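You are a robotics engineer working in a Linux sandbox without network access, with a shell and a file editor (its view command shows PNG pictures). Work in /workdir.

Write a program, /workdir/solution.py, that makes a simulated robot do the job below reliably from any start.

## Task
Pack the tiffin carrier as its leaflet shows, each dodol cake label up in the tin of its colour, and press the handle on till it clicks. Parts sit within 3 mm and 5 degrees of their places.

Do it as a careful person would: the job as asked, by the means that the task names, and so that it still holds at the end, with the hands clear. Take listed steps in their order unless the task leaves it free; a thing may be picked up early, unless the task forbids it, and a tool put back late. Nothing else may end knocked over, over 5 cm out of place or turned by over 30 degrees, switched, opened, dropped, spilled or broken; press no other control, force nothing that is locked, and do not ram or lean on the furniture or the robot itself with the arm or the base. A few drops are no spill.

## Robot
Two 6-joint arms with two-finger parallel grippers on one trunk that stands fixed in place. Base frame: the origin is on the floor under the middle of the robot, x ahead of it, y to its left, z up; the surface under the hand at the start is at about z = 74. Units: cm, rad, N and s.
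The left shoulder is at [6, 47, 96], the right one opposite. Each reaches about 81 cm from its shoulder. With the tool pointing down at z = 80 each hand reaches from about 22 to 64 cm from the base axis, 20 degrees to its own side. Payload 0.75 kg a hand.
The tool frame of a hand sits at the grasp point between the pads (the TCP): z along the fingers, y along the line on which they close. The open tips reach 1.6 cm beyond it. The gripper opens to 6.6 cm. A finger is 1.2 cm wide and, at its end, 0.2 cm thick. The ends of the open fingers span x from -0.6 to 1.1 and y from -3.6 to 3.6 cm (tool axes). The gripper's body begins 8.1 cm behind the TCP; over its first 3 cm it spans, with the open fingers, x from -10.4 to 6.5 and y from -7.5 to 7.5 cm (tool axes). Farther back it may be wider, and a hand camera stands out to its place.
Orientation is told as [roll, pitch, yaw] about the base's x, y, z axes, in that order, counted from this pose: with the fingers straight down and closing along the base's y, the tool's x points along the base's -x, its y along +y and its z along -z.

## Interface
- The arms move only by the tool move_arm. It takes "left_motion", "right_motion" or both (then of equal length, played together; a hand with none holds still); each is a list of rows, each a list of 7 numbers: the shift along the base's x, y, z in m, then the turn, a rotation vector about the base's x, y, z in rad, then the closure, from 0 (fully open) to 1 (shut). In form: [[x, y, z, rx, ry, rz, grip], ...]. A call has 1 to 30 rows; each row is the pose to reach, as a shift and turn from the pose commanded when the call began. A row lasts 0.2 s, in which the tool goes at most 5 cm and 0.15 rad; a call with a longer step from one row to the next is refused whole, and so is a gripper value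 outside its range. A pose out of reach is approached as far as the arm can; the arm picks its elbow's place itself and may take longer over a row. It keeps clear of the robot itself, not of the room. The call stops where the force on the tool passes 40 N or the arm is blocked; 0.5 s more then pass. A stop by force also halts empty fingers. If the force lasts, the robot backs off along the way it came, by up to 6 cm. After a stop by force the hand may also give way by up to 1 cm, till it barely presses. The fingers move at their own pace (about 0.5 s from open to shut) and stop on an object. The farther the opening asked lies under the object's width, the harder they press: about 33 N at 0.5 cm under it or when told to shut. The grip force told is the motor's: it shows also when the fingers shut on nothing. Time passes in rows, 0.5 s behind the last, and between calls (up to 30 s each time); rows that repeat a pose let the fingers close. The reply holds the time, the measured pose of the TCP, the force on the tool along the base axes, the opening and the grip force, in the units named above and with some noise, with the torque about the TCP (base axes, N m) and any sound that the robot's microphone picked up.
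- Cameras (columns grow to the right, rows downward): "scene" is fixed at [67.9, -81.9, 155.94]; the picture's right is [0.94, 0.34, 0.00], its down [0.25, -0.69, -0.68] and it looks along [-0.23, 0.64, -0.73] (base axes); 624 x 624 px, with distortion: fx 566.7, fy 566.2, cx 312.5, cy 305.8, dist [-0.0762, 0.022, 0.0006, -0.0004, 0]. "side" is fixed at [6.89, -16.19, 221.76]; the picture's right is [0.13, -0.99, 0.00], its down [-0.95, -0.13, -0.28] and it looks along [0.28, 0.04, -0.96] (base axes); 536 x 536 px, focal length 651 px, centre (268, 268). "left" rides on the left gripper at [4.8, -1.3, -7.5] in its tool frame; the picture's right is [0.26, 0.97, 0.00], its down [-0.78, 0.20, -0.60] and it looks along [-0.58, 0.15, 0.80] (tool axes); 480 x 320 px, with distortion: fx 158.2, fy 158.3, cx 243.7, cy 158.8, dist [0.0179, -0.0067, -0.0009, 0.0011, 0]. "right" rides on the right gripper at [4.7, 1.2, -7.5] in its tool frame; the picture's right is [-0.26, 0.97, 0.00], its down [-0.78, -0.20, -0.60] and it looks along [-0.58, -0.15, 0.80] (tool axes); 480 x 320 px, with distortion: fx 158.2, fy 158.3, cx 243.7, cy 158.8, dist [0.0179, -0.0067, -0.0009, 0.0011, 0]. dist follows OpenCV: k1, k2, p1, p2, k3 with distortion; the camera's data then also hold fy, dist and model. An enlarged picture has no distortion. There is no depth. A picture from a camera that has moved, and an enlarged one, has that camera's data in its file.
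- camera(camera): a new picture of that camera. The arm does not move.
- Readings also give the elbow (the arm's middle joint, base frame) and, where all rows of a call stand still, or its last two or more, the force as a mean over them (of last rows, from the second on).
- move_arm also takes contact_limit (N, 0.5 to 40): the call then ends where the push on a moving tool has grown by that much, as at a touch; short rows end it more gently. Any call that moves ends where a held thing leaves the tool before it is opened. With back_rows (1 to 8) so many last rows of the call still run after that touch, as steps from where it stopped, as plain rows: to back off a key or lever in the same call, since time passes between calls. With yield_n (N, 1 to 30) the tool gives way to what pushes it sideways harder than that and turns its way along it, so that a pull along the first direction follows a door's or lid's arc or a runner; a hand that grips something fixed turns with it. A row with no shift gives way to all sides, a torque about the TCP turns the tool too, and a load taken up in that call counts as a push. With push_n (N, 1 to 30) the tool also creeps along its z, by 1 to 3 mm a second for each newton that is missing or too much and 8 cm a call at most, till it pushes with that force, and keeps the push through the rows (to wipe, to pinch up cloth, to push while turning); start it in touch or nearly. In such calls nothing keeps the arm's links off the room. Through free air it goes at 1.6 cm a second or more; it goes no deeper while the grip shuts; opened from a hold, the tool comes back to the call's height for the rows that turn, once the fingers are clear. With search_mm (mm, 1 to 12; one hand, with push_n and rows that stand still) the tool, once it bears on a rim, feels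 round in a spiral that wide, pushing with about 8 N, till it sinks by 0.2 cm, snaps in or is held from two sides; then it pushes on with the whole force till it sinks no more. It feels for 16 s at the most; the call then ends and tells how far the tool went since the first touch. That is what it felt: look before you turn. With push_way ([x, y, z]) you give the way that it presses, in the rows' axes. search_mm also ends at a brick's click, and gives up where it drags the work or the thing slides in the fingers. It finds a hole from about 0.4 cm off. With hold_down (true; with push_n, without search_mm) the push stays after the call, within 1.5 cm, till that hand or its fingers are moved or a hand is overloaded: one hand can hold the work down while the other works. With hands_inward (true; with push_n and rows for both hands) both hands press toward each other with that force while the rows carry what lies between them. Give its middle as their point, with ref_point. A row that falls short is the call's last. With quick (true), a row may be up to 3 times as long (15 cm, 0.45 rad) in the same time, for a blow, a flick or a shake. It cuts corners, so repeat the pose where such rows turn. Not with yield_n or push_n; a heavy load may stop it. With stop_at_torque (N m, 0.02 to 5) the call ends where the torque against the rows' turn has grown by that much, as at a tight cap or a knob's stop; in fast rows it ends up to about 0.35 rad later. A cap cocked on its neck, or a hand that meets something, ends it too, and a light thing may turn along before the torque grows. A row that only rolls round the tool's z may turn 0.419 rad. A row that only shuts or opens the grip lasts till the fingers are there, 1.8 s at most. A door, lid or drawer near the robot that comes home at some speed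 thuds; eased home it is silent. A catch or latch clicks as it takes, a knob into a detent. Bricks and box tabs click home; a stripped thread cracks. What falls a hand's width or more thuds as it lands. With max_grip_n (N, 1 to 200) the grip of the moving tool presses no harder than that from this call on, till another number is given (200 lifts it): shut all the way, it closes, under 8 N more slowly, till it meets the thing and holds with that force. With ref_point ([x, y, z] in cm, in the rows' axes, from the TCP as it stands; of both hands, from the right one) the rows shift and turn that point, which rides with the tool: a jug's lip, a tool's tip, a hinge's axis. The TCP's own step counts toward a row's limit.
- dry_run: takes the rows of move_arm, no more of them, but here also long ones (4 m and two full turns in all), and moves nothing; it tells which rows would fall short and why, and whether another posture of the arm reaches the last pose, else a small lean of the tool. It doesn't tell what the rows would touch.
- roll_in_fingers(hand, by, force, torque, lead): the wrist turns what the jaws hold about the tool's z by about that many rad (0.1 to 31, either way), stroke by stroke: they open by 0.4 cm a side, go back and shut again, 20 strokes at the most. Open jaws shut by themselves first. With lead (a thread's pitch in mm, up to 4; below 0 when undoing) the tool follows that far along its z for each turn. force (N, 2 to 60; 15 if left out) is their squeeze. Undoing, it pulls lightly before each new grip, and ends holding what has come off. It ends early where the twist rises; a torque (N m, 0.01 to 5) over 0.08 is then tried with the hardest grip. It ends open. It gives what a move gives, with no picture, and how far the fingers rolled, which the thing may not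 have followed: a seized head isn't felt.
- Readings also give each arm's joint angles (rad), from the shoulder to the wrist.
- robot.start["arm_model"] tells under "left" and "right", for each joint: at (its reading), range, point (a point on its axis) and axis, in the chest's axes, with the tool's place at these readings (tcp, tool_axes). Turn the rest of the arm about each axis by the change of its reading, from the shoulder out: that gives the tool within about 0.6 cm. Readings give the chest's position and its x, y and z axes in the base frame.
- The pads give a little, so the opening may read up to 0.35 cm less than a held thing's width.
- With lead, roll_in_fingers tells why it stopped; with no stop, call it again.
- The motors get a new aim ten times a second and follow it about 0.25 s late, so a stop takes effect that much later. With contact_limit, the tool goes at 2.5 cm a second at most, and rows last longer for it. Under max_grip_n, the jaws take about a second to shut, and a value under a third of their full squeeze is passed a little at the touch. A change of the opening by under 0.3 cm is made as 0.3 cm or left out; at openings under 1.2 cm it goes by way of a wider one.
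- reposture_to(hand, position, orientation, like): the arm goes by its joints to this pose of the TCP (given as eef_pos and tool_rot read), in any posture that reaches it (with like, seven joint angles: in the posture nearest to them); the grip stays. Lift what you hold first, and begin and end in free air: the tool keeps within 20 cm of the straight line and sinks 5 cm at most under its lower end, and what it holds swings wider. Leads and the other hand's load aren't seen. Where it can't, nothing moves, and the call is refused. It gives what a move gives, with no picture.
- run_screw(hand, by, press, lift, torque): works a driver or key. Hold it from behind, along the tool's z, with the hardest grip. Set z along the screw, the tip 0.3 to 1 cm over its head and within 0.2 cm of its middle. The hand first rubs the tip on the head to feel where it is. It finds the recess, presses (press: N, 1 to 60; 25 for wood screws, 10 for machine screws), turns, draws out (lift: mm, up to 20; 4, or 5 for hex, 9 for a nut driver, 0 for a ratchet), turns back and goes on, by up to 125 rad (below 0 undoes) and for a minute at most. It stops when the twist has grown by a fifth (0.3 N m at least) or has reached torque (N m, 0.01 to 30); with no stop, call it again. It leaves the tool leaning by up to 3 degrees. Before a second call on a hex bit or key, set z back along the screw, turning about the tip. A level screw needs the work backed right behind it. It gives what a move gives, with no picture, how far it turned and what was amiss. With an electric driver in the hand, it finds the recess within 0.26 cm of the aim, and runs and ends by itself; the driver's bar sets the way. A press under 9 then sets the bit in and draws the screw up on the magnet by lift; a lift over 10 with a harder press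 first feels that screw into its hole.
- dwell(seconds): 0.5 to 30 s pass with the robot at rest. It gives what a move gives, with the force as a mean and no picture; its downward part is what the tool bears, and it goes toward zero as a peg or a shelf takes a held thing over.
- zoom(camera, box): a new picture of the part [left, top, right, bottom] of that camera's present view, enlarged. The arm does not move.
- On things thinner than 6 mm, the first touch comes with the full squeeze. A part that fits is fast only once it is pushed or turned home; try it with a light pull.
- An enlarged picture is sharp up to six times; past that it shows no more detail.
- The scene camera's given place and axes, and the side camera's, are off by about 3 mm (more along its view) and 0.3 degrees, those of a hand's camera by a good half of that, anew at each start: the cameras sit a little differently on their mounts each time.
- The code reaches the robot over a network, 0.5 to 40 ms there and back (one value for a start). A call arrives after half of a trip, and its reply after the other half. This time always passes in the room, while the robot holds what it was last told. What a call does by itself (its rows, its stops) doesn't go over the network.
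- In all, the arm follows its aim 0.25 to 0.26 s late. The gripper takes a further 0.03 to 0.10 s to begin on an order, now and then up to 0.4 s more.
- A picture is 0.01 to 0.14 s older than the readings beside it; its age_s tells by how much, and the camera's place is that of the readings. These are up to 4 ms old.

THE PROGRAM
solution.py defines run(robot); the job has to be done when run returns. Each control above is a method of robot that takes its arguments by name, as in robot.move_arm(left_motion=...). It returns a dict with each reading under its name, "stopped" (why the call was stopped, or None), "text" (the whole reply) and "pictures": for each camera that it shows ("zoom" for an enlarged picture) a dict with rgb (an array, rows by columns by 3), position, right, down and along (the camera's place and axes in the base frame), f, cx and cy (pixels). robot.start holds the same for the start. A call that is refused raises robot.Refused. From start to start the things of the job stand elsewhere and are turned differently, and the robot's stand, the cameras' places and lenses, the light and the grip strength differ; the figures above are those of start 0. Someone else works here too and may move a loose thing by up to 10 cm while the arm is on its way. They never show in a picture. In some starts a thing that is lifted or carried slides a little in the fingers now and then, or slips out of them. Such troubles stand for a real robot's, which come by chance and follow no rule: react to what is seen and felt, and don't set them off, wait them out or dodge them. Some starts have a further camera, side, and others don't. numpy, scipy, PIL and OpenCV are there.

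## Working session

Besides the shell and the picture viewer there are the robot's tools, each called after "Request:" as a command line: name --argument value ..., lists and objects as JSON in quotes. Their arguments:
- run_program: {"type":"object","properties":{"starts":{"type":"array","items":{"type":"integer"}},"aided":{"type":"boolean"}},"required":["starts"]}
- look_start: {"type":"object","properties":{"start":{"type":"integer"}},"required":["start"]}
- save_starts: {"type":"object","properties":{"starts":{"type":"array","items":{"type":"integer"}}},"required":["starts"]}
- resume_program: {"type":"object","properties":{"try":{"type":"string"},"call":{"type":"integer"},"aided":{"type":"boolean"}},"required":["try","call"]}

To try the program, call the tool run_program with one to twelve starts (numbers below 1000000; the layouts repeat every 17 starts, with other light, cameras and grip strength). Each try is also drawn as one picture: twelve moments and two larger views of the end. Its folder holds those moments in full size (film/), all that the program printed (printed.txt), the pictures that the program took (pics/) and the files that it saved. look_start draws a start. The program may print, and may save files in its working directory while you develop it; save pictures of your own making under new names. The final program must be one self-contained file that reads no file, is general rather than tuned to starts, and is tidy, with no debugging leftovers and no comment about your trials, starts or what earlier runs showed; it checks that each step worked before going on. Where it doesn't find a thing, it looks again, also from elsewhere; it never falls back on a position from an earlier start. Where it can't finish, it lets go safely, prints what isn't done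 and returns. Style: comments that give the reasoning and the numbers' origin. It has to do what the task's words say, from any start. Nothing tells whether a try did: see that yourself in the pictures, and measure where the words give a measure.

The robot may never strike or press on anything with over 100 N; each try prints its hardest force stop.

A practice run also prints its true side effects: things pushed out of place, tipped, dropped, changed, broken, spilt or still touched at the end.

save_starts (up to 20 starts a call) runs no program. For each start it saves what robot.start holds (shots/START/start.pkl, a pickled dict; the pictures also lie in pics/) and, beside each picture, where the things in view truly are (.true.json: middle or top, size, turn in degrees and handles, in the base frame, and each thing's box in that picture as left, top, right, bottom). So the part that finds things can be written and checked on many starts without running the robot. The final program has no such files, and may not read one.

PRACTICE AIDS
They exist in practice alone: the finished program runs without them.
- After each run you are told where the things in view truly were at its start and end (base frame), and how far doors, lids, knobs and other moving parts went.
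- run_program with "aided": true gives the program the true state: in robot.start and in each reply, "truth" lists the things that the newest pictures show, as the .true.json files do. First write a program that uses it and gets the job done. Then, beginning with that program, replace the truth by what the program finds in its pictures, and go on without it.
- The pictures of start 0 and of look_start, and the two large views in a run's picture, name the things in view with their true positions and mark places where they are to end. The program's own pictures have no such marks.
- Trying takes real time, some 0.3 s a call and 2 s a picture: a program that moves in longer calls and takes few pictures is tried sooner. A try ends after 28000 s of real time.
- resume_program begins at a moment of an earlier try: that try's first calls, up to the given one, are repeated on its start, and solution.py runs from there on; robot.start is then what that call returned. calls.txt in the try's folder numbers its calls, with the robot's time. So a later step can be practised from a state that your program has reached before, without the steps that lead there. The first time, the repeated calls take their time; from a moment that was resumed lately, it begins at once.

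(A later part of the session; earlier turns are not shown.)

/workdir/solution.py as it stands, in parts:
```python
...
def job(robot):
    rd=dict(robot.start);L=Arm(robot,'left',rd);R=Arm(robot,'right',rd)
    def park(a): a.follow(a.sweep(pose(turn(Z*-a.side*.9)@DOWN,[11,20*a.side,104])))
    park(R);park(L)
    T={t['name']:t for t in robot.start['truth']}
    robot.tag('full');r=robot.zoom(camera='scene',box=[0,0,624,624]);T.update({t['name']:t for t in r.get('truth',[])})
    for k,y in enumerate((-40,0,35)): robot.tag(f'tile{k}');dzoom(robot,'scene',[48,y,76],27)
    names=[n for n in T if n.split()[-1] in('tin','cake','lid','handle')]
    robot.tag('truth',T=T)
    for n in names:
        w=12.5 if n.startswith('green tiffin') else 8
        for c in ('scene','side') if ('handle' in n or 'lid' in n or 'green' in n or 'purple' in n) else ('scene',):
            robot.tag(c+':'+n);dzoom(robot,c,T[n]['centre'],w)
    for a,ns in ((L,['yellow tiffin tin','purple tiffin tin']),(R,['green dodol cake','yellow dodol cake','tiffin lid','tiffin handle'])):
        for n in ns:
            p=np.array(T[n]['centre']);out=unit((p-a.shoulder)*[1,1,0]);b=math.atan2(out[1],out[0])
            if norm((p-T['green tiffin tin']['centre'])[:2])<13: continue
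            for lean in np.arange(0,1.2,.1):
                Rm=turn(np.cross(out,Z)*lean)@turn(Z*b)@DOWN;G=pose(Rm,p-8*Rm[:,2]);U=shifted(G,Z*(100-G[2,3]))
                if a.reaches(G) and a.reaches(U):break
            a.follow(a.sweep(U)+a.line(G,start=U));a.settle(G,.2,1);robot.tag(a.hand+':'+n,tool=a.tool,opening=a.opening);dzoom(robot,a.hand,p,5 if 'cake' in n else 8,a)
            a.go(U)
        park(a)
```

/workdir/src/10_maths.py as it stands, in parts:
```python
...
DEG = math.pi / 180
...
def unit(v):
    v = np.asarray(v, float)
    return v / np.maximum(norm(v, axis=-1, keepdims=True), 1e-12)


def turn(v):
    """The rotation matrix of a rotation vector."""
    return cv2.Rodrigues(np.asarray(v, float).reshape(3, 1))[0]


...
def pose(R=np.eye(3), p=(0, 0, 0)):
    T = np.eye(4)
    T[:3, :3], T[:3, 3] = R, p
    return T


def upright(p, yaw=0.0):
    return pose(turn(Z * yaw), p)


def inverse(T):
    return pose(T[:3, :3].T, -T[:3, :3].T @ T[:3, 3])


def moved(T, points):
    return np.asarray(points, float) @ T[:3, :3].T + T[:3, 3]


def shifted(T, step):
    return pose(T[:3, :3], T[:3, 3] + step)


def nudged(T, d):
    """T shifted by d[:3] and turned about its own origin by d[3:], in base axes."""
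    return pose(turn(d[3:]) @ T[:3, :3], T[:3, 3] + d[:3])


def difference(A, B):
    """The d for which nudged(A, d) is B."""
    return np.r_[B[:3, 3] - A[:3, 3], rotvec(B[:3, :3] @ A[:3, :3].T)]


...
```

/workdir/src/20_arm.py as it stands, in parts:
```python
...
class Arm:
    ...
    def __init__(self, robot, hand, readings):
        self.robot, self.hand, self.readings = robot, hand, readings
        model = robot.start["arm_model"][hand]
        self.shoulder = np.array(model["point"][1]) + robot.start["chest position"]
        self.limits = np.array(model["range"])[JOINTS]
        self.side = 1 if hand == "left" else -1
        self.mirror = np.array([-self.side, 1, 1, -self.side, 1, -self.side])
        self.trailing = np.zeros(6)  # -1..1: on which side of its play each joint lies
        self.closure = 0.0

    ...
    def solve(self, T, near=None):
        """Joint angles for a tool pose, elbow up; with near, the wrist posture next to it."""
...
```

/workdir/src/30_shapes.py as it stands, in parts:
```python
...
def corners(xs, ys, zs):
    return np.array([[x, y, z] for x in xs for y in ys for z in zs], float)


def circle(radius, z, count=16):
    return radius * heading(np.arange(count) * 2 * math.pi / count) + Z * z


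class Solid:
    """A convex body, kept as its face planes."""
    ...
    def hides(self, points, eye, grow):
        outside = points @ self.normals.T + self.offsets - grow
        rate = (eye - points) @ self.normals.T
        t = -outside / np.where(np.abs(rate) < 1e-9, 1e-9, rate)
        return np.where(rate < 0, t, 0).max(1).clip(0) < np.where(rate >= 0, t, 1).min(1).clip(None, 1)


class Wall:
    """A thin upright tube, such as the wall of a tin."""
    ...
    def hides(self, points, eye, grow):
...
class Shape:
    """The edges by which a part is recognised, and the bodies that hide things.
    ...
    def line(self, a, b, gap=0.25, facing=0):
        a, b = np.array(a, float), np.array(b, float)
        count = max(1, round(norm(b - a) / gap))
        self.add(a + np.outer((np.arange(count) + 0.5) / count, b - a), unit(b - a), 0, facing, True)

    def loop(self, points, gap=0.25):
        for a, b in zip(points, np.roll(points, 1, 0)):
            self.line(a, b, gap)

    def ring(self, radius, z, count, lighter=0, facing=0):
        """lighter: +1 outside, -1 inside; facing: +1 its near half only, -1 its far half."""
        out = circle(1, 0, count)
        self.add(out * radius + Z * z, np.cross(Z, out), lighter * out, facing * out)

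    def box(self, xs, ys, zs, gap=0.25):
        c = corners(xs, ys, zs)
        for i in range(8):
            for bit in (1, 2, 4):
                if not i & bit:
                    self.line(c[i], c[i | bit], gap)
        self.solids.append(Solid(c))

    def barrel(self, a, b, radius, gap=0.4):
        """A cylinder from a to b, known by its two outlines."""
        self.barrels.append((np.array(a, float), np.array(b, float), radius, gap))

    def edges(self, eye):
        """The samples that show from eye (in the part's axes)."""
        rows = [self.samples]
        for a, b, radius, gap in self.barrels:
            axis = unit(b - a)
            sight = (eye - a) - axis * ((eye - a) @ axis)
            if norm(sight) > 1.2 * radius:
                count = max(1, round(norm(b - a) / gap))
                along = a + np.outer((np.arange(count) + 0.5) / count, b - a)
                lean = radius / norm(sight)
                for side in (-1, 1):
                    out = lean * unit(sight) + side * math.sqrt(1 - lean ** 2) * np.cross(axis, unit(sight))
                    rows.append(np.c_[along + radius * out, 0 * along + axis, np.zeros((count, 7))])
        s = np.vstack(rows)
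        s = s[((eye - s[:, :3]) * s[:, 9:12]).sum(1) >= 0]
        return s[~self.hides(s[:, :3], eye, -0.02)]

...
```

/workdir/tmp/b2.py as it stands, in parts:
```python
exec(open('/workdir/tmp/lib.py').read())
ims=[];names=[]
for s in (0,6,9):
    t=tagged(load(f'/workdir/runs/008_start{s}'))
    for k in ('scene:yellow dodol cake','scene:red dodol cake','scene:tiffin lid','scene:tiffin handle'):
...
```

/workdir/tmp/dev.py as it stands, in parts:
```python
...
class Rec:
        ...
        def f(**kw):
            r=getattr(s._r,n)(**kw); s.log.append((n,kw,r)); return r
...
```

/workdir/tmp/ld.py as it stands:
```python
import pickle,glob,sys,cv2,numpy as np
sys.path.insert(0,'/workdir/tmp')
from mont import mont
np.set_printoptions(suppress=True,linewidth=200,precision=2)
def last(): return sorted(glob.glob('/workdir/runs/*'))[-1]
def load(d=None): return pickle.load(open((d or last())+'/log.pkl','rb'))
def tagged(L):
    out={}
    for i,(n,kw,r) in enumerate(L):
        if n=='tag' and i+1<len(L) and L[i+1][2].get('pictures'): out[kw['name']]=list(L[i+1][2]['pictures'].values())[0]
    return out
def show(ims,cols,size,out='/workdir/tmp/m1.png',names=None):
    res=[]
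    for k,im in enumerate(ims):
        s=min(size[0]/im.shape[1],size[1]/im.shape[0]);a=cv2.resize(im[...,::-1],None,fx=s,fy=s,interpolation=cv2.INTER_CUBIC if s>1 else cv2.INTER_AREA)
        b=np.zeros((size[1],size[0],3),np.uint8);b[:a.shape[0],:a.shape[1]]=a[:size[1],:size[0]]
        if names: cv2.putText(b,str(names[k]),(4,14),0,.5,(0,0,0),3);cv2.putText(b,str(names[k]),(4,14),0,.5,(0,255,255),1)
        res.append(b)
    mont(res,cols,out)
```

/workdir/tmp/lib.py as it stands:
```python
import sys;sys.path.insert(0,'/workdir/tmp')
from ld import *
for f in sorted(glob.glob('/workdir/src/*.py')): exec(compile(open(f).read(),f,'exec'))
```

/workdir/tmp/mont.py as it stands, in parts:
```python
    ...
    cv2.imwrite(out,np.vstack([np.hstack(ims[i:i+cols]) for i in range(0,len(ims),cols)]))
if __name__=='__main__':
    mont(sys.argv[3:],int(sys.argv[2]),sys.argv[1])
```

View /workdir/tmp/m1.png

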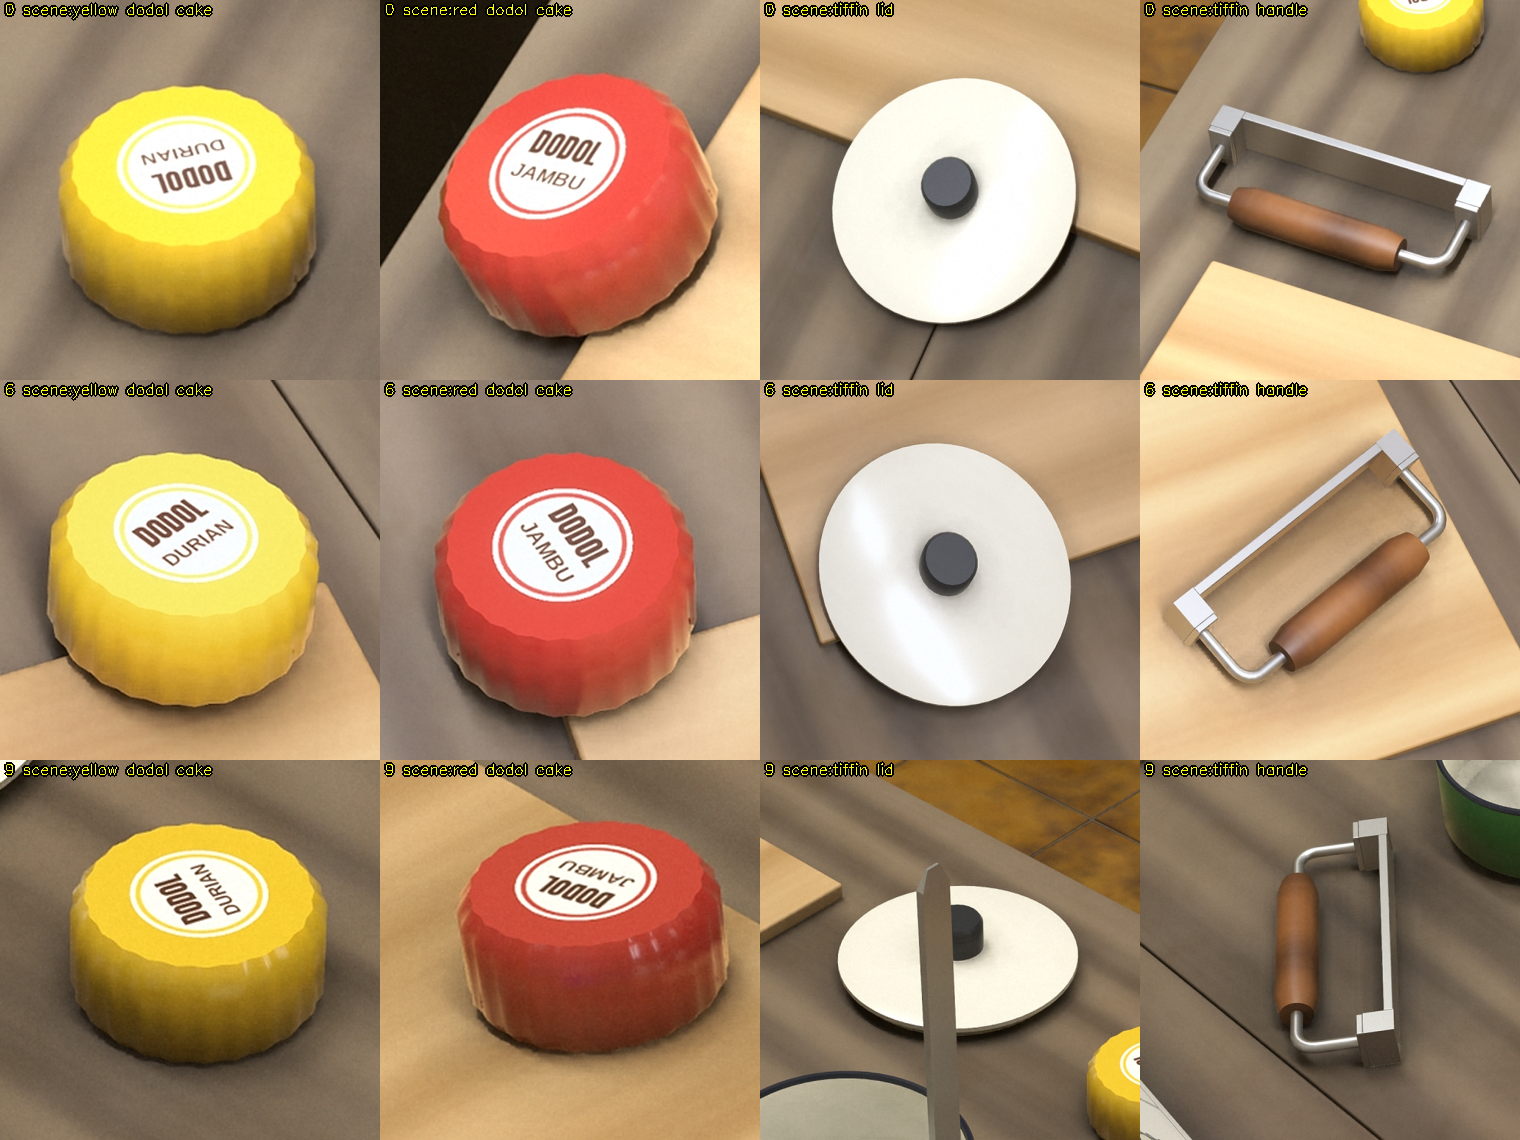

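```bash
cd /workdir; python3 - <<'E'
import re
s=open('src/30_shapes.py').read()
s=s.replace('''    def edges(self, eye):
        """The samples that show from eye (in the part's axes)."""
        rows = [self.samples]''','''    def edges(self, eye):
        """All samples as seen from eye (in the part's axes), and which of them show."""
        rows = [self.samples]''')
s=s.replace('''        s = s[((eye - s[:, :3]) * s[:, 9:12]).sum(1) >= 0]
        return s[~self.hides(s[:, :3], eye, -0.02)]''','''        return s, (((eye - s[:, :3]) * s[:, 9:12]).sum(1) >= 0) & ~self.hides(s[:, :3], eye, -0.02)''')
open('src/30_shapes.py','w').write(s)
E
cat > src/40_vision.py <<'E'
# ----------------------------------------------------------------------------
# Seeing: fitting the shapes' edges to the edges in pictures
# ----------------------------------------------------------------------------

def doubts(across, height, tilt, spin):
    """Standard deviations of a pose: shifts along, then turns about the base's axes."""
    return np.array([across, across, height, tilt, tilt, spin])


class Body:
    """A shape at a pose T, believed beforehand to lie within doubt of prior."""

    def __init__(self, shape, T, doubt=doubts(1e-3, 1e-3, 1e-4, 1e-4)):
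        self.shape, self.T, self.prior, self.doubt = shape, T, T, doubt


class View:
    """An undistorted picture and its camera's pose, which is in doubt like a body's."""

    def __init__(self, picture, doubt):
        axes = np.c_[picture["right"], picture["down"], picture["along"]]
        self.told = pose(Rotation.from_matrix(axes).as_matrix(), picture["position"])
        self.T, self.prior, self.doubt = self.told, self.told, doubt
        self.f, self.centre = picture["f"], np.array([picture["cx"], picture["cy"]])
        self.rgb = np.asarray(picture["rgb"], np.float32)
        self.size = np.array(self.rgb.shape[1::-1])
        self.screens = []  # (shape, the body or view it is fixed to, its pose on that, margin)
        # The root evens out contrast between dark and light surroundings.
        self.image = cv2.GaussianBlur(np.sqrt(self.rgb / 255 + 0.01), (0, 0), 0.7)
        self.slopes = {}

    def project(self, points):
        c = (points - self.T[:3, 3]) @ self.T[:3, :3]
        return self.centre + self.f * c[..., :2] / np.maximum(c[..., 2:], 0.1)

    def scale(self, point):
        """Pixels to a centimetre near point."""
        return self.f / max((point - self.T[:3, 3]) @ self.T[:3, 2], 1.0)

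    def shows(self, points, bodies=()):
        uv = self.project(points)
        seen = np.all((uv > 2) & (uv < self.size - 3), -1)
        for shape, T, margin in ([(b.shape, b.T, 0.08) for b in bodies]
                                 + [(s, owner.T @ T, m) for s, owner, T, m in self.screens]):
            back = inverse(T)
            seen &= ~shape.hides(moved(back, points), moved(back, self.T[:3, 3]), margin)
        return seen

    def read(self, image, uv):
        flat = np.asarray(uv, np.float32).reshape(-1, uv.shape[-2], 2)
        values = cv2.remap(image, flat, None, cv2.INTER_LINEAR, borderMode=cv2.BORDER_REPLICATE)
        return values.reshape(uv.shape[:-1] + image.shape[2:])

    def slope(self, blur):
        """The colours' slopes along both picture axes at this blur, and a faint edge's slope."""
        blur = round(2 * max(blur, 0.8)) / 2
        if blur not in self.slopes:
            smooth = cv2.GaussianBlur(self.image, (0, 0), blur)
            dx, dy = (cv2.Sobel(smooth, cv2.CV_32F, *k, scale=1 / 8) for k in ((1, 0), (0, 1)))
            grain = np.median(np.hypot(dx[::4, ::4], dy[::4, ::4]).sum(2))
            self.slopes[blur] = dx, dy, max(2.5 * grain, 0.012 / blur)
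        return self.slopes[blur]

    def strength(self, uv, normals, signs, blur):
        """0..1: how much of an edge lies at uv across the normals, lighter where signs say."""
        dx, dy, faint = self.slope(blur)
        gx, gy = self.read(dx, uv), self.read(dy, uv)
        across = gx * normals[..., :1] + gy * normals[..., 1:]
        along = gy * normals[..., :1] - gx * normals[..., 1:]
        size = np.where(signs == 0, np.abs(across).sum(-1), signs * across.sum(-1))
        size = (size - np.abs(along).sum(-1)).clip(0)
        return size / (size + faint)

    def outline(self, body, bodies=(), keyed=None):
        """The body's edge samples that no body hides: points, pixels, normals and signs."""
        T = body.T
        s, seen = body.shape.edges(moved(inverse(T), self.T[:3, 3]))
        s = s[seen if keyed is None else seen & ((s[:, 12] > 0) == keyed)]
        s = s[self.shows(moved(T, s[:, :3]), [b for b in bodies if b is not body])]
        points = moved(T, s[:, :3])
        uv = self.project(points)
        tangents = unit(self.project(points + 0.01 * s[:, 3:6] @ T[:3, :3].T) - uv)
        normals = tangents[:, ::-1] * [1, -1]
        lighter = self.project(points + 0.01 * s[:, 6:9] @ T[:3, :3].T) - uv
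        return points, uv, normals, np.sign((lighter * normals).sum(1).round(9))

    def rates(self, points, normals, pivot):
        """Pixels by which points cross their edges for each of six motions about pivot."""
        c = (points - self.T[:3, 3]) @ self.T[:3, :3]
        across = np.c_[normals, -(normals * c[:, :2]).sum(1) / c[:, 2]] * self.f / c[:, 2:]
        across = across @ self.T[:3, :3].T
        return np.c_[across, np.cross(points - pivot, across)]


def match(views, body, bodies=(), keyed=None, blur=1.0):
    """0..1: the mean edge strength under the body's outline."""
    total, count = 0.0, 0
    for view in views:
        _, uv, normals, signs = view.outline(body, bodies, keyed)
        if len(uv):
            total += view.strength(uv, normals, signs, blur).sum()
            count += len(uv)
    return total / (count + 10)


def edge_offsets(view, body, bodies, reach, keyed=None):
    """For each edge sample: its point, normal, the offset (px) to the picture's edge, a weight."""
    points, uv, normals, signs = view.outline(body, bodies, keyed)
    if len(uv) == 0:
        return points, normals, np.zeros(0), np.zeros(0)
    reach = max(reach * view.scale(body.T[:3, 3]), 2.0)
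    ticks = np.linspace(-reach, reach, 25)
    profile = view.strength(uv[:, None] + ticks[:, None] * normals[:, None], normals[:, None],
                            signs[:, None], reach / 8)
    left, mid, right = profile[:, :-2], profile[:, 1:-1], profile[:, 2:]
    merit = mid * ((mid > left) & (mid >= right)) * np.exp(-1.5 * (ticks[1:-1] / reach) ** 2)
    best = (np.arange(len(uv)), merit.argmax(1))
    fine = 0.5 * (left[best] - right[best]) / np.minimum(left[best] - 2 * mid[best] + right[best], -1e-6)
    return (points, normals, ticks[1:-1][best[1]] + fine.clip(-0.5, 0.5) * (ticks[1] - ticks[0]),
            mid[best] ** 2 * (merit[best] > 0))


def adjust(views, bodies, reach=0.4, keyed=None, rounds=6):
    """Fit bodies and cameras together by least squares on the edge offsets.

    Edges are sought within reach cm at first and ever nearer after. The priors
    hold whatever the pictures leave open.
    """
    free = [*views, *bodies]
    stiffness = np.diag(np.concatenate([k.doubt for k in free]) ** -2.0)
    for span in np.geomspace(reach, 0.08, rounds):
        rows, offsets, weights, widths = [], [], [], []
        for v, view in enumerate(views):
            for b, body in enumerate(bodies, len(views)):
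                points, normals, offset, weight = edge_offsets(view, body, bodies, span, keyed)
                J = np.zeros((len(points), len(free), 6))
                J[:, b] = view.rates(points, normals, body.T[:3, 3])
                J[:, v] = -view.rates(points, normals, view.T[:3, 3])
                rows.append(J.reshape(len(points), 6 * len(free)))
                offsets.append(offset)
                weights.append(weight)
                widths.append(np.full(len(points), max(0.35 * span * view.scale(body.T[:3, 3]), 0.7)))
        J, offset, weight, width = (np.concatenate(k) for k in (rows, offsets, weights, widths))
        pull = np.concatenate([difference(k.T, k.prior) for k in free])
        d = 0 * pull
        for _ in range(4):
            # Edge errors are far from independent, hence twice the width as their deviation.
            w = weight / (1 + ((offset - J @ d) / width) ** 2) ** 2 / (2 * width) ** 2
            d = np.linalg.solve(J.T @ (w[:, None] * J) + stiffness, J.T @ (w * offset) + stiffness @ pull)
        for k, step in zip(free, d.reshape(-1, 6)):
            k.T = nudged(k.T, step)


def slides(view, body, bodies, reach, keyed=None, keep=1):
    """The shifts (up to reach cm, across the line of sight) that lay the body best on edges."""
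    _, uv, normals, signs = view.outline(body, bodies, keyed)
    if len(uv) < 12:
        return [np.zeros(3)]
    pick = np.linspace(0, len(uv) - 1, min(len(uv), 160)).astype(int)
    scale = view.scale(body.T[:3, 3])
    step = max(1.5, reach * scale / 22)
    ticks = np.arange(-round(reach * scale / step), round(reach * scale / step) + 1) * step
    shifts = np.stack(np.meshgrid(ticks, ticks), -1).reshape(-1, 1, 2)
    score = view.strength(uv[pick] + shifts, normals[pick], signs[pick], 0.6 * step).mean(1)
    grid = score.reshape(len(ticks), -1)
    peaks = np.flatnonzero(grid == ndimage.maximum_filter(grid, 5))
    return [view.T[:3, :2] @ shifts[k, 0] / scale for k in peaks[np.argsort(-score[peaks])[:keep]]]


def spins(views, body, bodies, span, keep=1):
    """The best poses of the body when turned about its own axis by up to span either way."""
    turns = [body.T @ pose(turn(Z * a)) for a in np.arange(-span, span + 1e-6, 1.5 * DEG)]
    others = [b for b in bodies if b is not body]
    blur = max(0.05 * view.scale(body.T[:3, 3]) for view in views)
    score = np.array([match(views, Body(body.shape, T), others, True, blur) for T in turns])
    peaks = np.flatnonzero(score == ndimage.maximum_filter1d(score, 7, mode="nearest"))
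    return [turns[k] for k in peaks[np.argsort(-score[peaks])[:keep]]]


E
cat > tmp/shapes_cal.py <<'E'
DIM=dict(rin=4.74,hin=.15,rout=4.95,hout=.2,rw=4.88,hw=4.05,lx1=6.25,lx0=5.15,ly=1.0,lz=.8,lh=1.1,sx0=5.45,sx1=5.95,sy=.7,
  tx=5.7,tt=.15,tw=.6,ttop=15.4,tsh=14.6,ttw=.2,tlow=3.8,
  c1=1.45,c2=1.32,c3=1.2,cr=2.78,cs=.4,ch=2.6,cb=2.75,
  dr=5.05,dt=.15,dz=-.02,kr=1.05,kt=.9,kz=2.0,ks=1.5,kb=.6,
  hx0=5.15,hx1=6.25,hy=.88,hz=1.3,by=.8,bz0=.02,bz1=.33,gz=3.9,gr=1.0,gx=2.3,ge=3.7,gre=.7,rr=.25,rx=5.7,rz=3.0,rxe=4.8)
def rim(s,d):
    s.ring(d['rin'],0,90,-1,1);s.ring(d['rin'],-d['hin'],90,-1,-1);s.ring(d['rout'],0,48,1,-1);s.ring(d['rout'],-d['hout'],48,0,1)
    s.ring(d['rw'],-d['hw'],36,0,1);s.barrel([0,0,-d['hw']],[0,0,-.3],d['rw'])
    s.solids.append(Wall(4.8,-4.3,-.03))
def tin_shape(d=DIM):
    s=Shape();rim(s,d)
    for k in (-1,1):
        s.box([k*d['lx0'],k*d['lx1']],[-d['ly'],d['ly']],[-d['lz']-d['lh'],-d['lz']],.21)
        s.loop(corners([k*d['sx0'],k*d['sx1']],[-d['sy'],d['sy']],[-d['lz']])[[0,1,3,2]],.21)
    return s
def base_shape(d=DIM):
    s=Shape();rim(s,d)
    for k in (-1,1):
        xs=[k*(d['tx']-d['tt']),k*(d['tx']+d['tt'])]
        s.box(xs,[-d['tw'],d['tw']],[-d['tlow'],d['tsh']],.61)
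        for y in (-1,1): s.line([k*d['tx'],y*d['tw'],d['tsh']],[k*d['tx'],y*d['ttw'],d['ttop']],.21)
        s.line([k*d['tx'],-d['ttw'],d['ttop']],[k*d['tx'],d['ttw'],d['ttop']],.21)
    return s
def cake_shape(d=DIM):
    s=Shape();s.ring(d['c1'],0,36,-1);s.ring(d['c2'],0,24,1);s.ring(d['c3'],0,24,-1)
    s.ring(d['cr'],-d['cs'],72,0,-1);s.ring(d['cb'],-d['ch'],72,0,1);s.barrel([0,0,-2.4],[0,0,-.5],d['cr'],.21)
    s.solids.append(Solid(np.vstack([circle(2.7,-2.55),circle(2.7,-.45),circle(2.45,0)])))
    return s
def lid_shape(d=DIM):
    s=Shape();s.ring(d['dr'],d['dt'],100,0,-1);s.ring(d['dr'],d['dz'],100,0,1)
    s.ring(d['kt'],d['kz'],36,1,-1);s.ring(d['kr'],d['kb'],36,1,1);s.barrel([0,0,d['kb']],[0,0,d['ks']],d['kr'],.21)
    s.solids.append(Solid(np.vstack([circle(5,0.02),circle(5,.1),circle(1,.5)])))
    s.solids.append(Solid(np.vstack([circle(1,.6),circle(1,1.5),circle(.85,1.9)])))
    return s
def handle_shape(d=DIM):
    s=Shape()
    s.box([-d['hx0'],d['hx0']],[-d['by'],d['by']],[d['bz0'],d['bz1']],.51)
    s.barrel([-d['gx'],0,d['gz']],[d['gx'],0,d['gz']],d['gr'],.26)
    s.solids.append(Solid(np.vstack([circle(r,x)[:,::-1]+Z*d['gz'] for r,x in ((.65,-3.6),(.97,-2.3),(.97,2.3),(.65,3.6))])))
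    for k in (-1,1):
        s.box([k*d['hx0'],k*d['hx1']],[-d['hy'],d['hy']],[0,d['hz']],.26)
        s.barrel([k*d['rx'],0,1.4],[k*d['rx'],0,d['rz']],d['rr'],.26);s.barrel([k*3.8,0,d['gz']],[k*d['rxe'],0,d['gz']],d['rr'],.26)
    return s
def hand_shape(opening):
    s=Shape();g=opening/2
    for k in (-1,1):
        s.solids.append(Solid(np.vstack([corners([-.6,.8],[k*g,k*(g+.3)],[1.7]),corners([-2.05,2.05],[k*(g+.4),k*(g+2.2)],[-3.6]),corners([-2.65,2.65],[k*(g+.6),k*(g+2.7)],[-5.4,-6.2]),corners([-2.2,1.7],[k*(g+.7),k*(g+2.6)],[-8.1])])))
    return s
def draw(view,bodies,s=2,crop=True):
    im=cv2.resize((255*(view.rgb/255)**.7).astype(np.uint8),None,fx=s,fy=s,interpolation=cv2.INTER_CUBIC);U=[]
    for b,col in zip(bodies,[(0,255,0),(255,0,255),(0,200,255),(255,120,0)]*3):
        _,uv,n,_=view.outline(b,bodies);U.append(uv)
        for p in uv: cv2.circle(im,tuple(np.round(((p+.5)*s-.5)*8).astype(int)),7,col,-1,cv2.LINE_AA,3)
    U=np.vstack(U)
    if crop and len(U)>5:
        a=((U.min(0)-15)*s).astype(int).clip(0);b=((U.max(0)+15)*s).astype(int);im=im[a[1]:b[1],a[0]:b[0]]
    return im
E
cat > tmp/b3.py <<'E'
exec(open('/workdir/tmp/lib.py').read());exec(open('/workdir/tmp/shapes_cal.py').read())
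MK=dict(base=base_shape,tin=tin_shape,cake=cake_shape,lid=lid_shape,handle=handle_shape)
def kind(n): return 'base' if n.startswith('green tiffin') else n.split()[-1]
def truepose(t,k):
    c=np.array(t['centre']);y=t['yaw']*DEG
    off=dict(base=-5.45,tin=2.25,cake=1.3,lid=-.6,handle=-2.45)[k]
    return upright(c+Z*off,y)
SH={k:f() for k,f in MK.items()}
G=[]
for s in (0,2,6,9,10,12):
    L=load(f'/workdir/runs/008_start{s}');t=tagged(L);T=[kw['T'] for n,kw,r in L if n=='tag' and kw['name']=='truth'][0]
    for n in T:
        if 'scene:'+n not in t: continue
        k=kind(n)
        vs=[View(t[c+':'+n],doubts(.15,.15,.004,.004)) for c in ('scene','side') if c+':'+n in t]
        if k=='handle':
            best=None
            for y in np.arange(0,360,180)*DEG:
              for sg in (1,-1):
                R=turn(Z*(y+T[n]['yaw']*DEG))@turn(X*sg*T[n]['tilt']*DEG);P=pose(R,np.array(T[n]['centre'])-2.45*R[:,2])
                b=Body(SH[k],P,doubts(.1,.1,.1,.03))
                for v in vs: v.T=v.told; v.T=shifted(v.T,-slides(v,b,[],1.5)[0])
                adjust(vs,[b],.3);m=match(vs,b)
                if best is None or m>best[0]: best=(m,b,[v.T for v in vs])
            b=best[1]
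            for v,P in zip(vs,best[2]): v.T=P
        else:
            if T[n]['tilt']>0: continue
            b=Body(SH[k],truepose(T[n],k),doubts(.03,.03,.001,.01))
            for v in vs: v.T=shifted(v.T,-slides(v,b,[],1.5,False)[0])
            adjust(vs,[b],.3)
        G.append((s,n,k,vs,b))
def calib(G,keys,D,its=5):
  for it in range(its):
    SH={k:f(D) for k,f in MK.items()};SD={q:{k:f({**D,q:D[q]+1e-4}) for k,f in MK.items()} for q in keys}
    A=np.eye(len(keys))/.3**2;B=np.zeros(len(keys));ms={}
    span=[.2,.15,.1,.08,.08,.08][it]
    for s,n,k,vs,b in G:
        b.shape=SH[k];adjust(vs,[b],span,rounds=2);ms.setdefault(k,[]).append(match(vs,b))
        free=vs+[b];Js=[];Os=[];Ws=[]
        for i,v in enumerate(vs):
            eye=moved(inverse(b.T),v.T[:3,3]);S,seen=b.shape.edges(eye);idx=np.flatnonzero(seen);idx=idx[v.shows(moved(b.T,S[idx,:3]))]
            P,N,o,w=edge_offsets(v,b,[],span);J=np.zeros((len(P),len(keys)+6*len(free)))
            for j,q in enumerate(keys):
                S2=SD[q][k].edges(eye)[0]
                if S2.shape==S.shape: J[:,j]=((v.project(moved(b.T,S2[idx,:3]))-v.project(P))*N).sum(1)*1e4
            J[:,len(keys)+6*i:][:,:6]=-v.rates(P,N,v.T[:3,3]);J[:,-6:]=v.rates(P,N,b.T[:3,3])
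            wd=max(.35*span*v.scale(b.T[:3,3]),.7);Js.append(J);Os.append(o);Ws.append(w/(1+(o/wd)**2)**2/(2*wd)**2)
        J=np.vstack(Js);o=np.concatenate(Os);w=np.concatenate(Ws);H=J.T@(w[:,None]*J);g=J.T@(w*o);m=len(keys)
        st=np.diag(np.concatenate([f.doubt for f in free])**-2.);H[m:,m:]+=st;g[m:]+=st@np.concatenate([difference(f.T,f.prior) for f in free])
        K=H[:m,m:]@np.linalg.inv(H[m:,m:]);A+=H[:m,:m]-K@H[m:,:m];B+=g[:m]-K@g[m:]
    d=np.linalg.solve(A,B)
    for q,x in zip(keys,d): D[q]+=x*1.3
    print(it,{k:round(np.mean(v),3) for k,v in ms.items()})
  sd=np.sqrt(np.diag(np.linalg.inv(A)))
  print(' '.join(f'{q}={D[q]:.3f}({e:.3f})' for q,e in zip(keys,sd)))
if __name__=='__main__':
    D=dict(DIM);calib(G,list(DIM),D,6);pickle.dump(D,open('/workdir/tmp/dims.pkl','wb'))
    ims=[];seen={}
    for s,n,k,vs,b in G:
        if seen.get(k,0)<(2 if k!='handle' else 4) and s in(0,6,9,12) and (k,s) not in seen: seen[k]=seen.get(k,0)+1;seen[k,s]=1;ims.append(draw(vs[0],[b]))
    show(ims,4,(480,480))
E
time python3 tmp/b3.py
```

```text
0 {'base': np.float64(0.68), 'cake': np.float64(0.579), 'tin': np.float64(0.669), 'handle': np.float64(0.604), 'lid': np.float64(0.794)}
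1 {'base': np.float64(0.692), 'cake': np.float64(0.783), 'tin': np.float64(0.792), 'handle': np.float64(0.615), 'lid': np.float64(0.896)}
2 {'base': np.float64(0.698), 'cake': np.float64(0.784), 'tin': np.float64(0.81), 'handle': np.float64(0.62), 'lid': np.float64(0.897)}
3 {'base': np.float64(0.697), 'cake': np.float64(0.785), 'tin': np.float64(0.811), 'handle': np.float64(0.623), 'lid': np.float64(0.897)}
4 {'base': np.float64(0.698), 'cake': np.float64(0.785), 'tin': np.float64(0.813), 'handle': np.float64(0.625), 'lid': np.float64(0.896)}
5 {'base': np.float64(0.698), 'cake': np.float64(0.785), 'tin': np.float64(0.813), 'handle': np.float64(0.627), 'lid': np.float64(0.895)}
rin=4.766(0.003) hin=0.157(0.009) rout=5.015(0.004) hout=0.108(0.011) rw=4.940(0.005) hw=3.921(0.012) lx1=6.239(0.004) lx0=5.167(0.006) ly=1.027(0.003) lz=0.641(0.006) lh=1.010(0.009) sx0=5.481(0.005) sx1=5.926(0.005) sy=0.713(0.006) tx=5.703(0.006) tt=0.150(0.004) tw=0.603(0.003) ttop=15.383(0.023) tsh=14.778(0.032) ttw=0.301(0.040) tlow=3.714(0.187) c1=1.507(0.002) c2=1.381(0.003) c3=1.270(0.003) cr=2.782(0.003) cs=0.457(0.012) ch=2.650(0.013) cb=2.721(0.007) dr=5.042(0.007) dt=0.220(0.139) dz=-0.020(0.131) kr=1.089(0.006) kt=1.085(0.010) kz=1.909(0.135) ks=1.500(0.300) kb=0.691(0.134) hx0=5.175(0.008) hx1=6.241(0.008) hy=0.905(0.015) hz=1.285(0.009) by=0.810(0.014) bz0=0.027(0.007) bz1=0.388(0.007) gz=3.932(0.009) gr=0.983(0.006) gx=2.300(0.300) ge=3.700(0.300) gre=0.700(0.300) rr=0.218(0.006) rx=5.704(0.009) rz=3.000(0.300) rxe=4.800(0.300)
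real	0m20.580s
user	0m30.243s
sys	0m2.265s
```

View /workdir/tmp/m1.png

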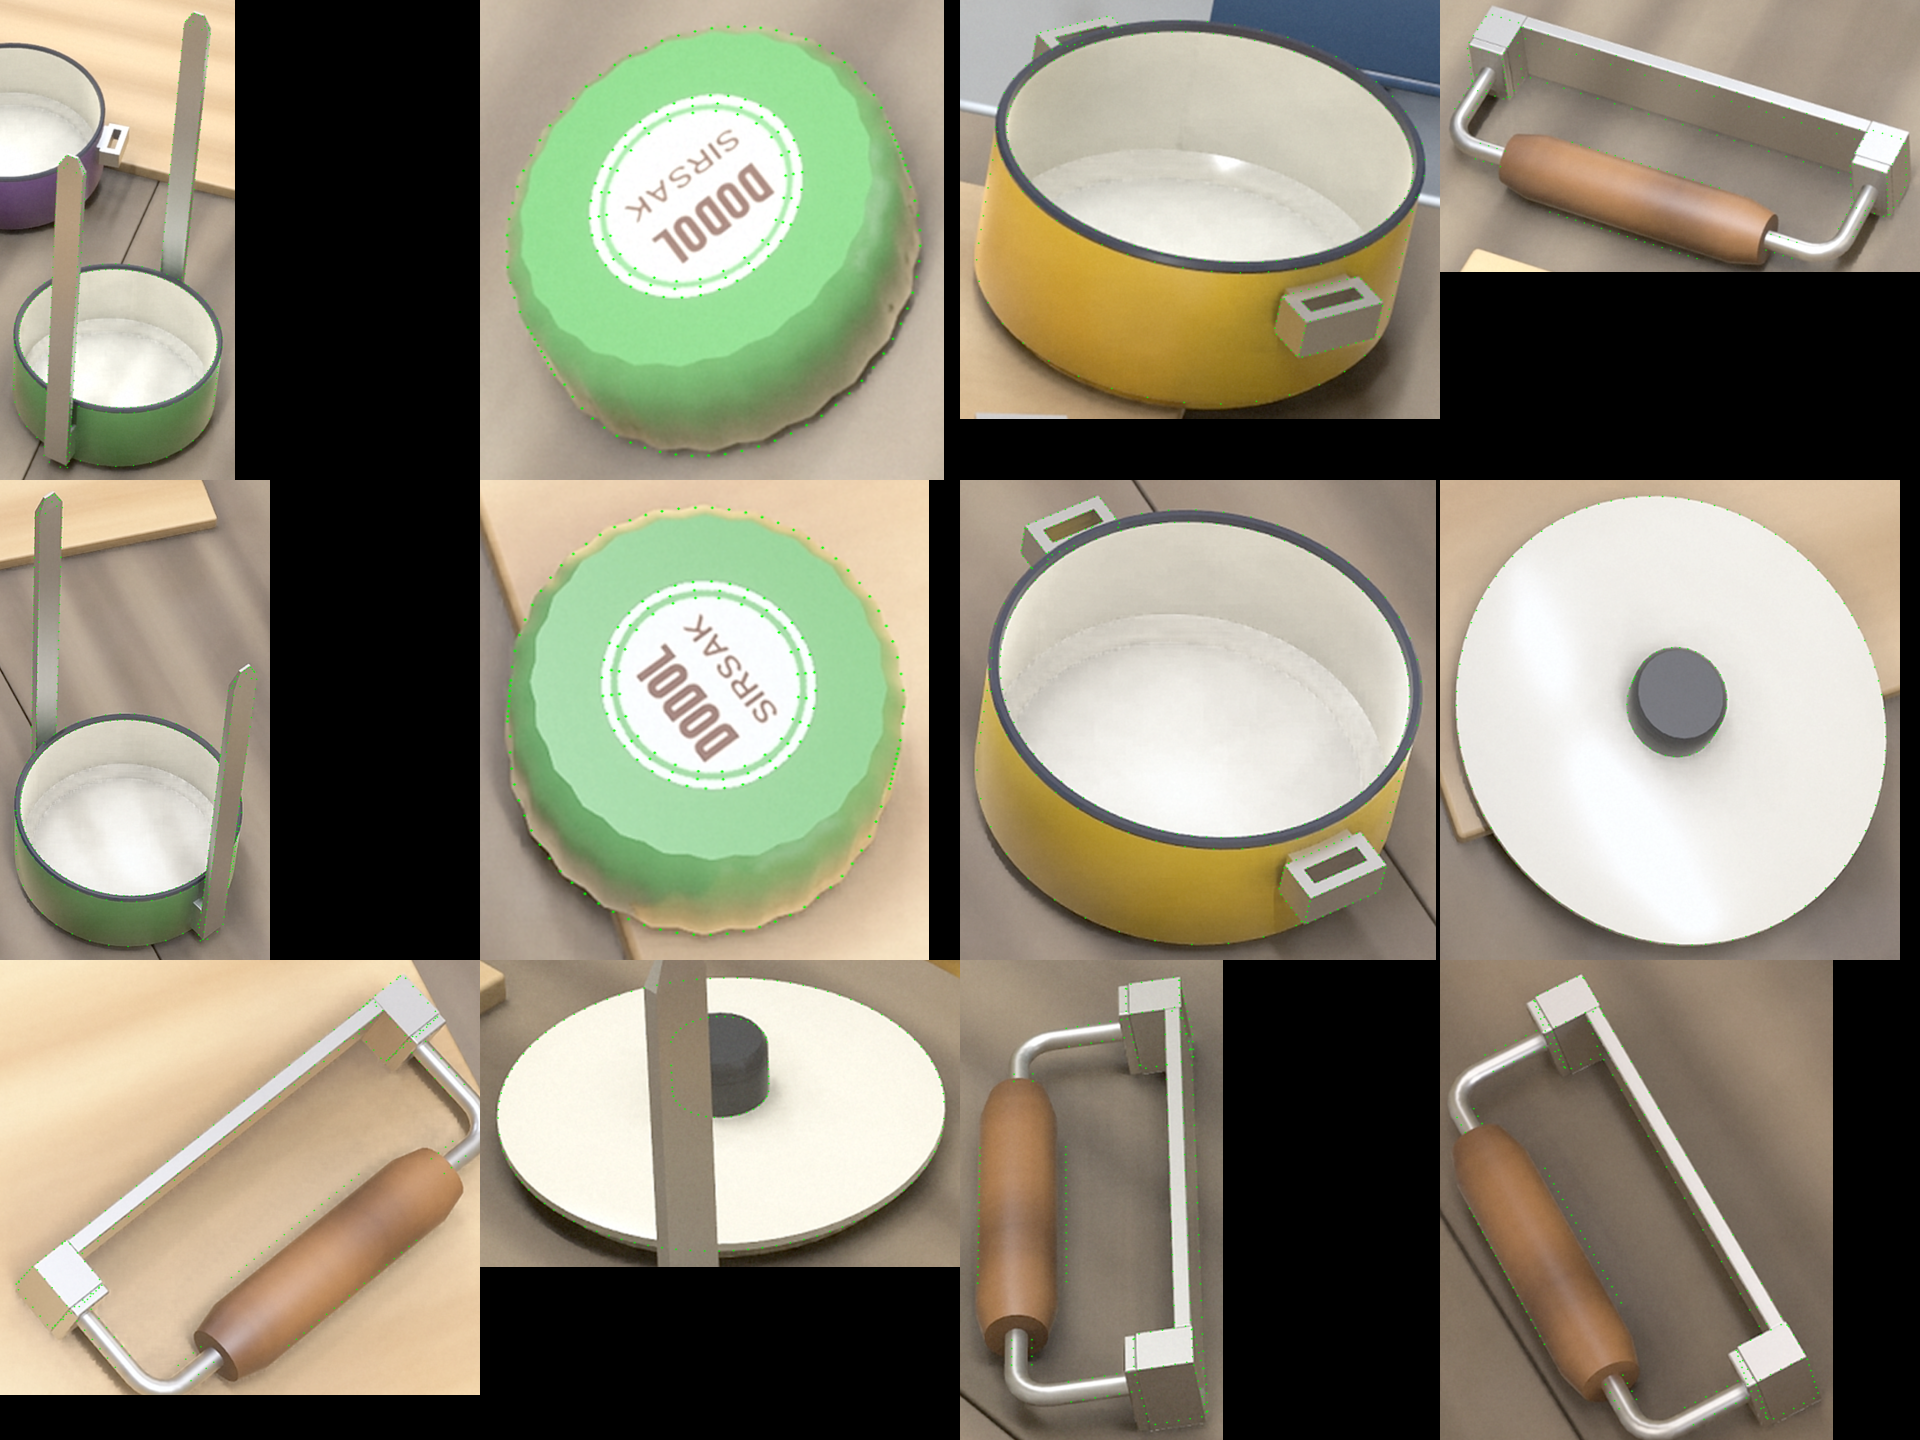

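```bash
cd /workdir; python3 - <<'E'
import re,pickle
D=pickle.load(open('tmp/dims.pkl','rb'))
D.update(hy=1.0,gr=.88,gz=4.02,hz=1.4,by=.8,bz0=.0,bz1=.32,hx0=5.17,hx1=6.24,rr=.24,kt=.93,kz=2.0,kr=1.09,kb=.6,ks=1.4,dt=.15,dz=-.05)
s=open('tmp/shapes_cal.py').read()
s='DIM='+repr({k:round(float(v),3) for k,v in D.items()})+'\n'+s[s.index('def rim('):]
s=s.replace('((.65,-3.6),(.97,-2.3),(.97,2.3),(.65,3.6))','((.62,-3.6),(.85,-2.3),(.85,2.3),(.62,3.6))')
open('tmp/shapes_cal.py','w').write(s)
E
cat > tmp/b4.py <<'E'
__name__='x';exec(open('/workdir/tmp/b3.py').read())
D=dict(DIM);G=[g for g in G if g[2]=='handle']
calib(G,'hx0 hx1 hy hz by bz0 bz1 gz gr rr rx'.split(),D,6)
show([draw(g[3][0],[g[4]]) for g in G[:4]],2,(640,480))
E
time python3 tmp/b4.py
```

```text
0 {'handle': np.float64(0.651)}
1 {'handle': np.float64(0.677)}
2 {'handle': np.float64(0.69)}
3 {'handle': np.float64(0.704)}
4 {'handle': np.float64(0.708)}
5 {'handle': np.float64(0.709)}
hx0=5.177(0.007) hx1=6.236(0.007) hy=1.018(0.011) hz=1.471(0.008) by=1.006(0.012) bz0=0.024(0.007) bz1=0.383(0.007) gz=4.010(0.007) gr=0.894(0.004) rr=0.234(0.005) rx=5.714(0.009)
real	0m8.498s
user	0m7.217s
sys	0m2.034s
```

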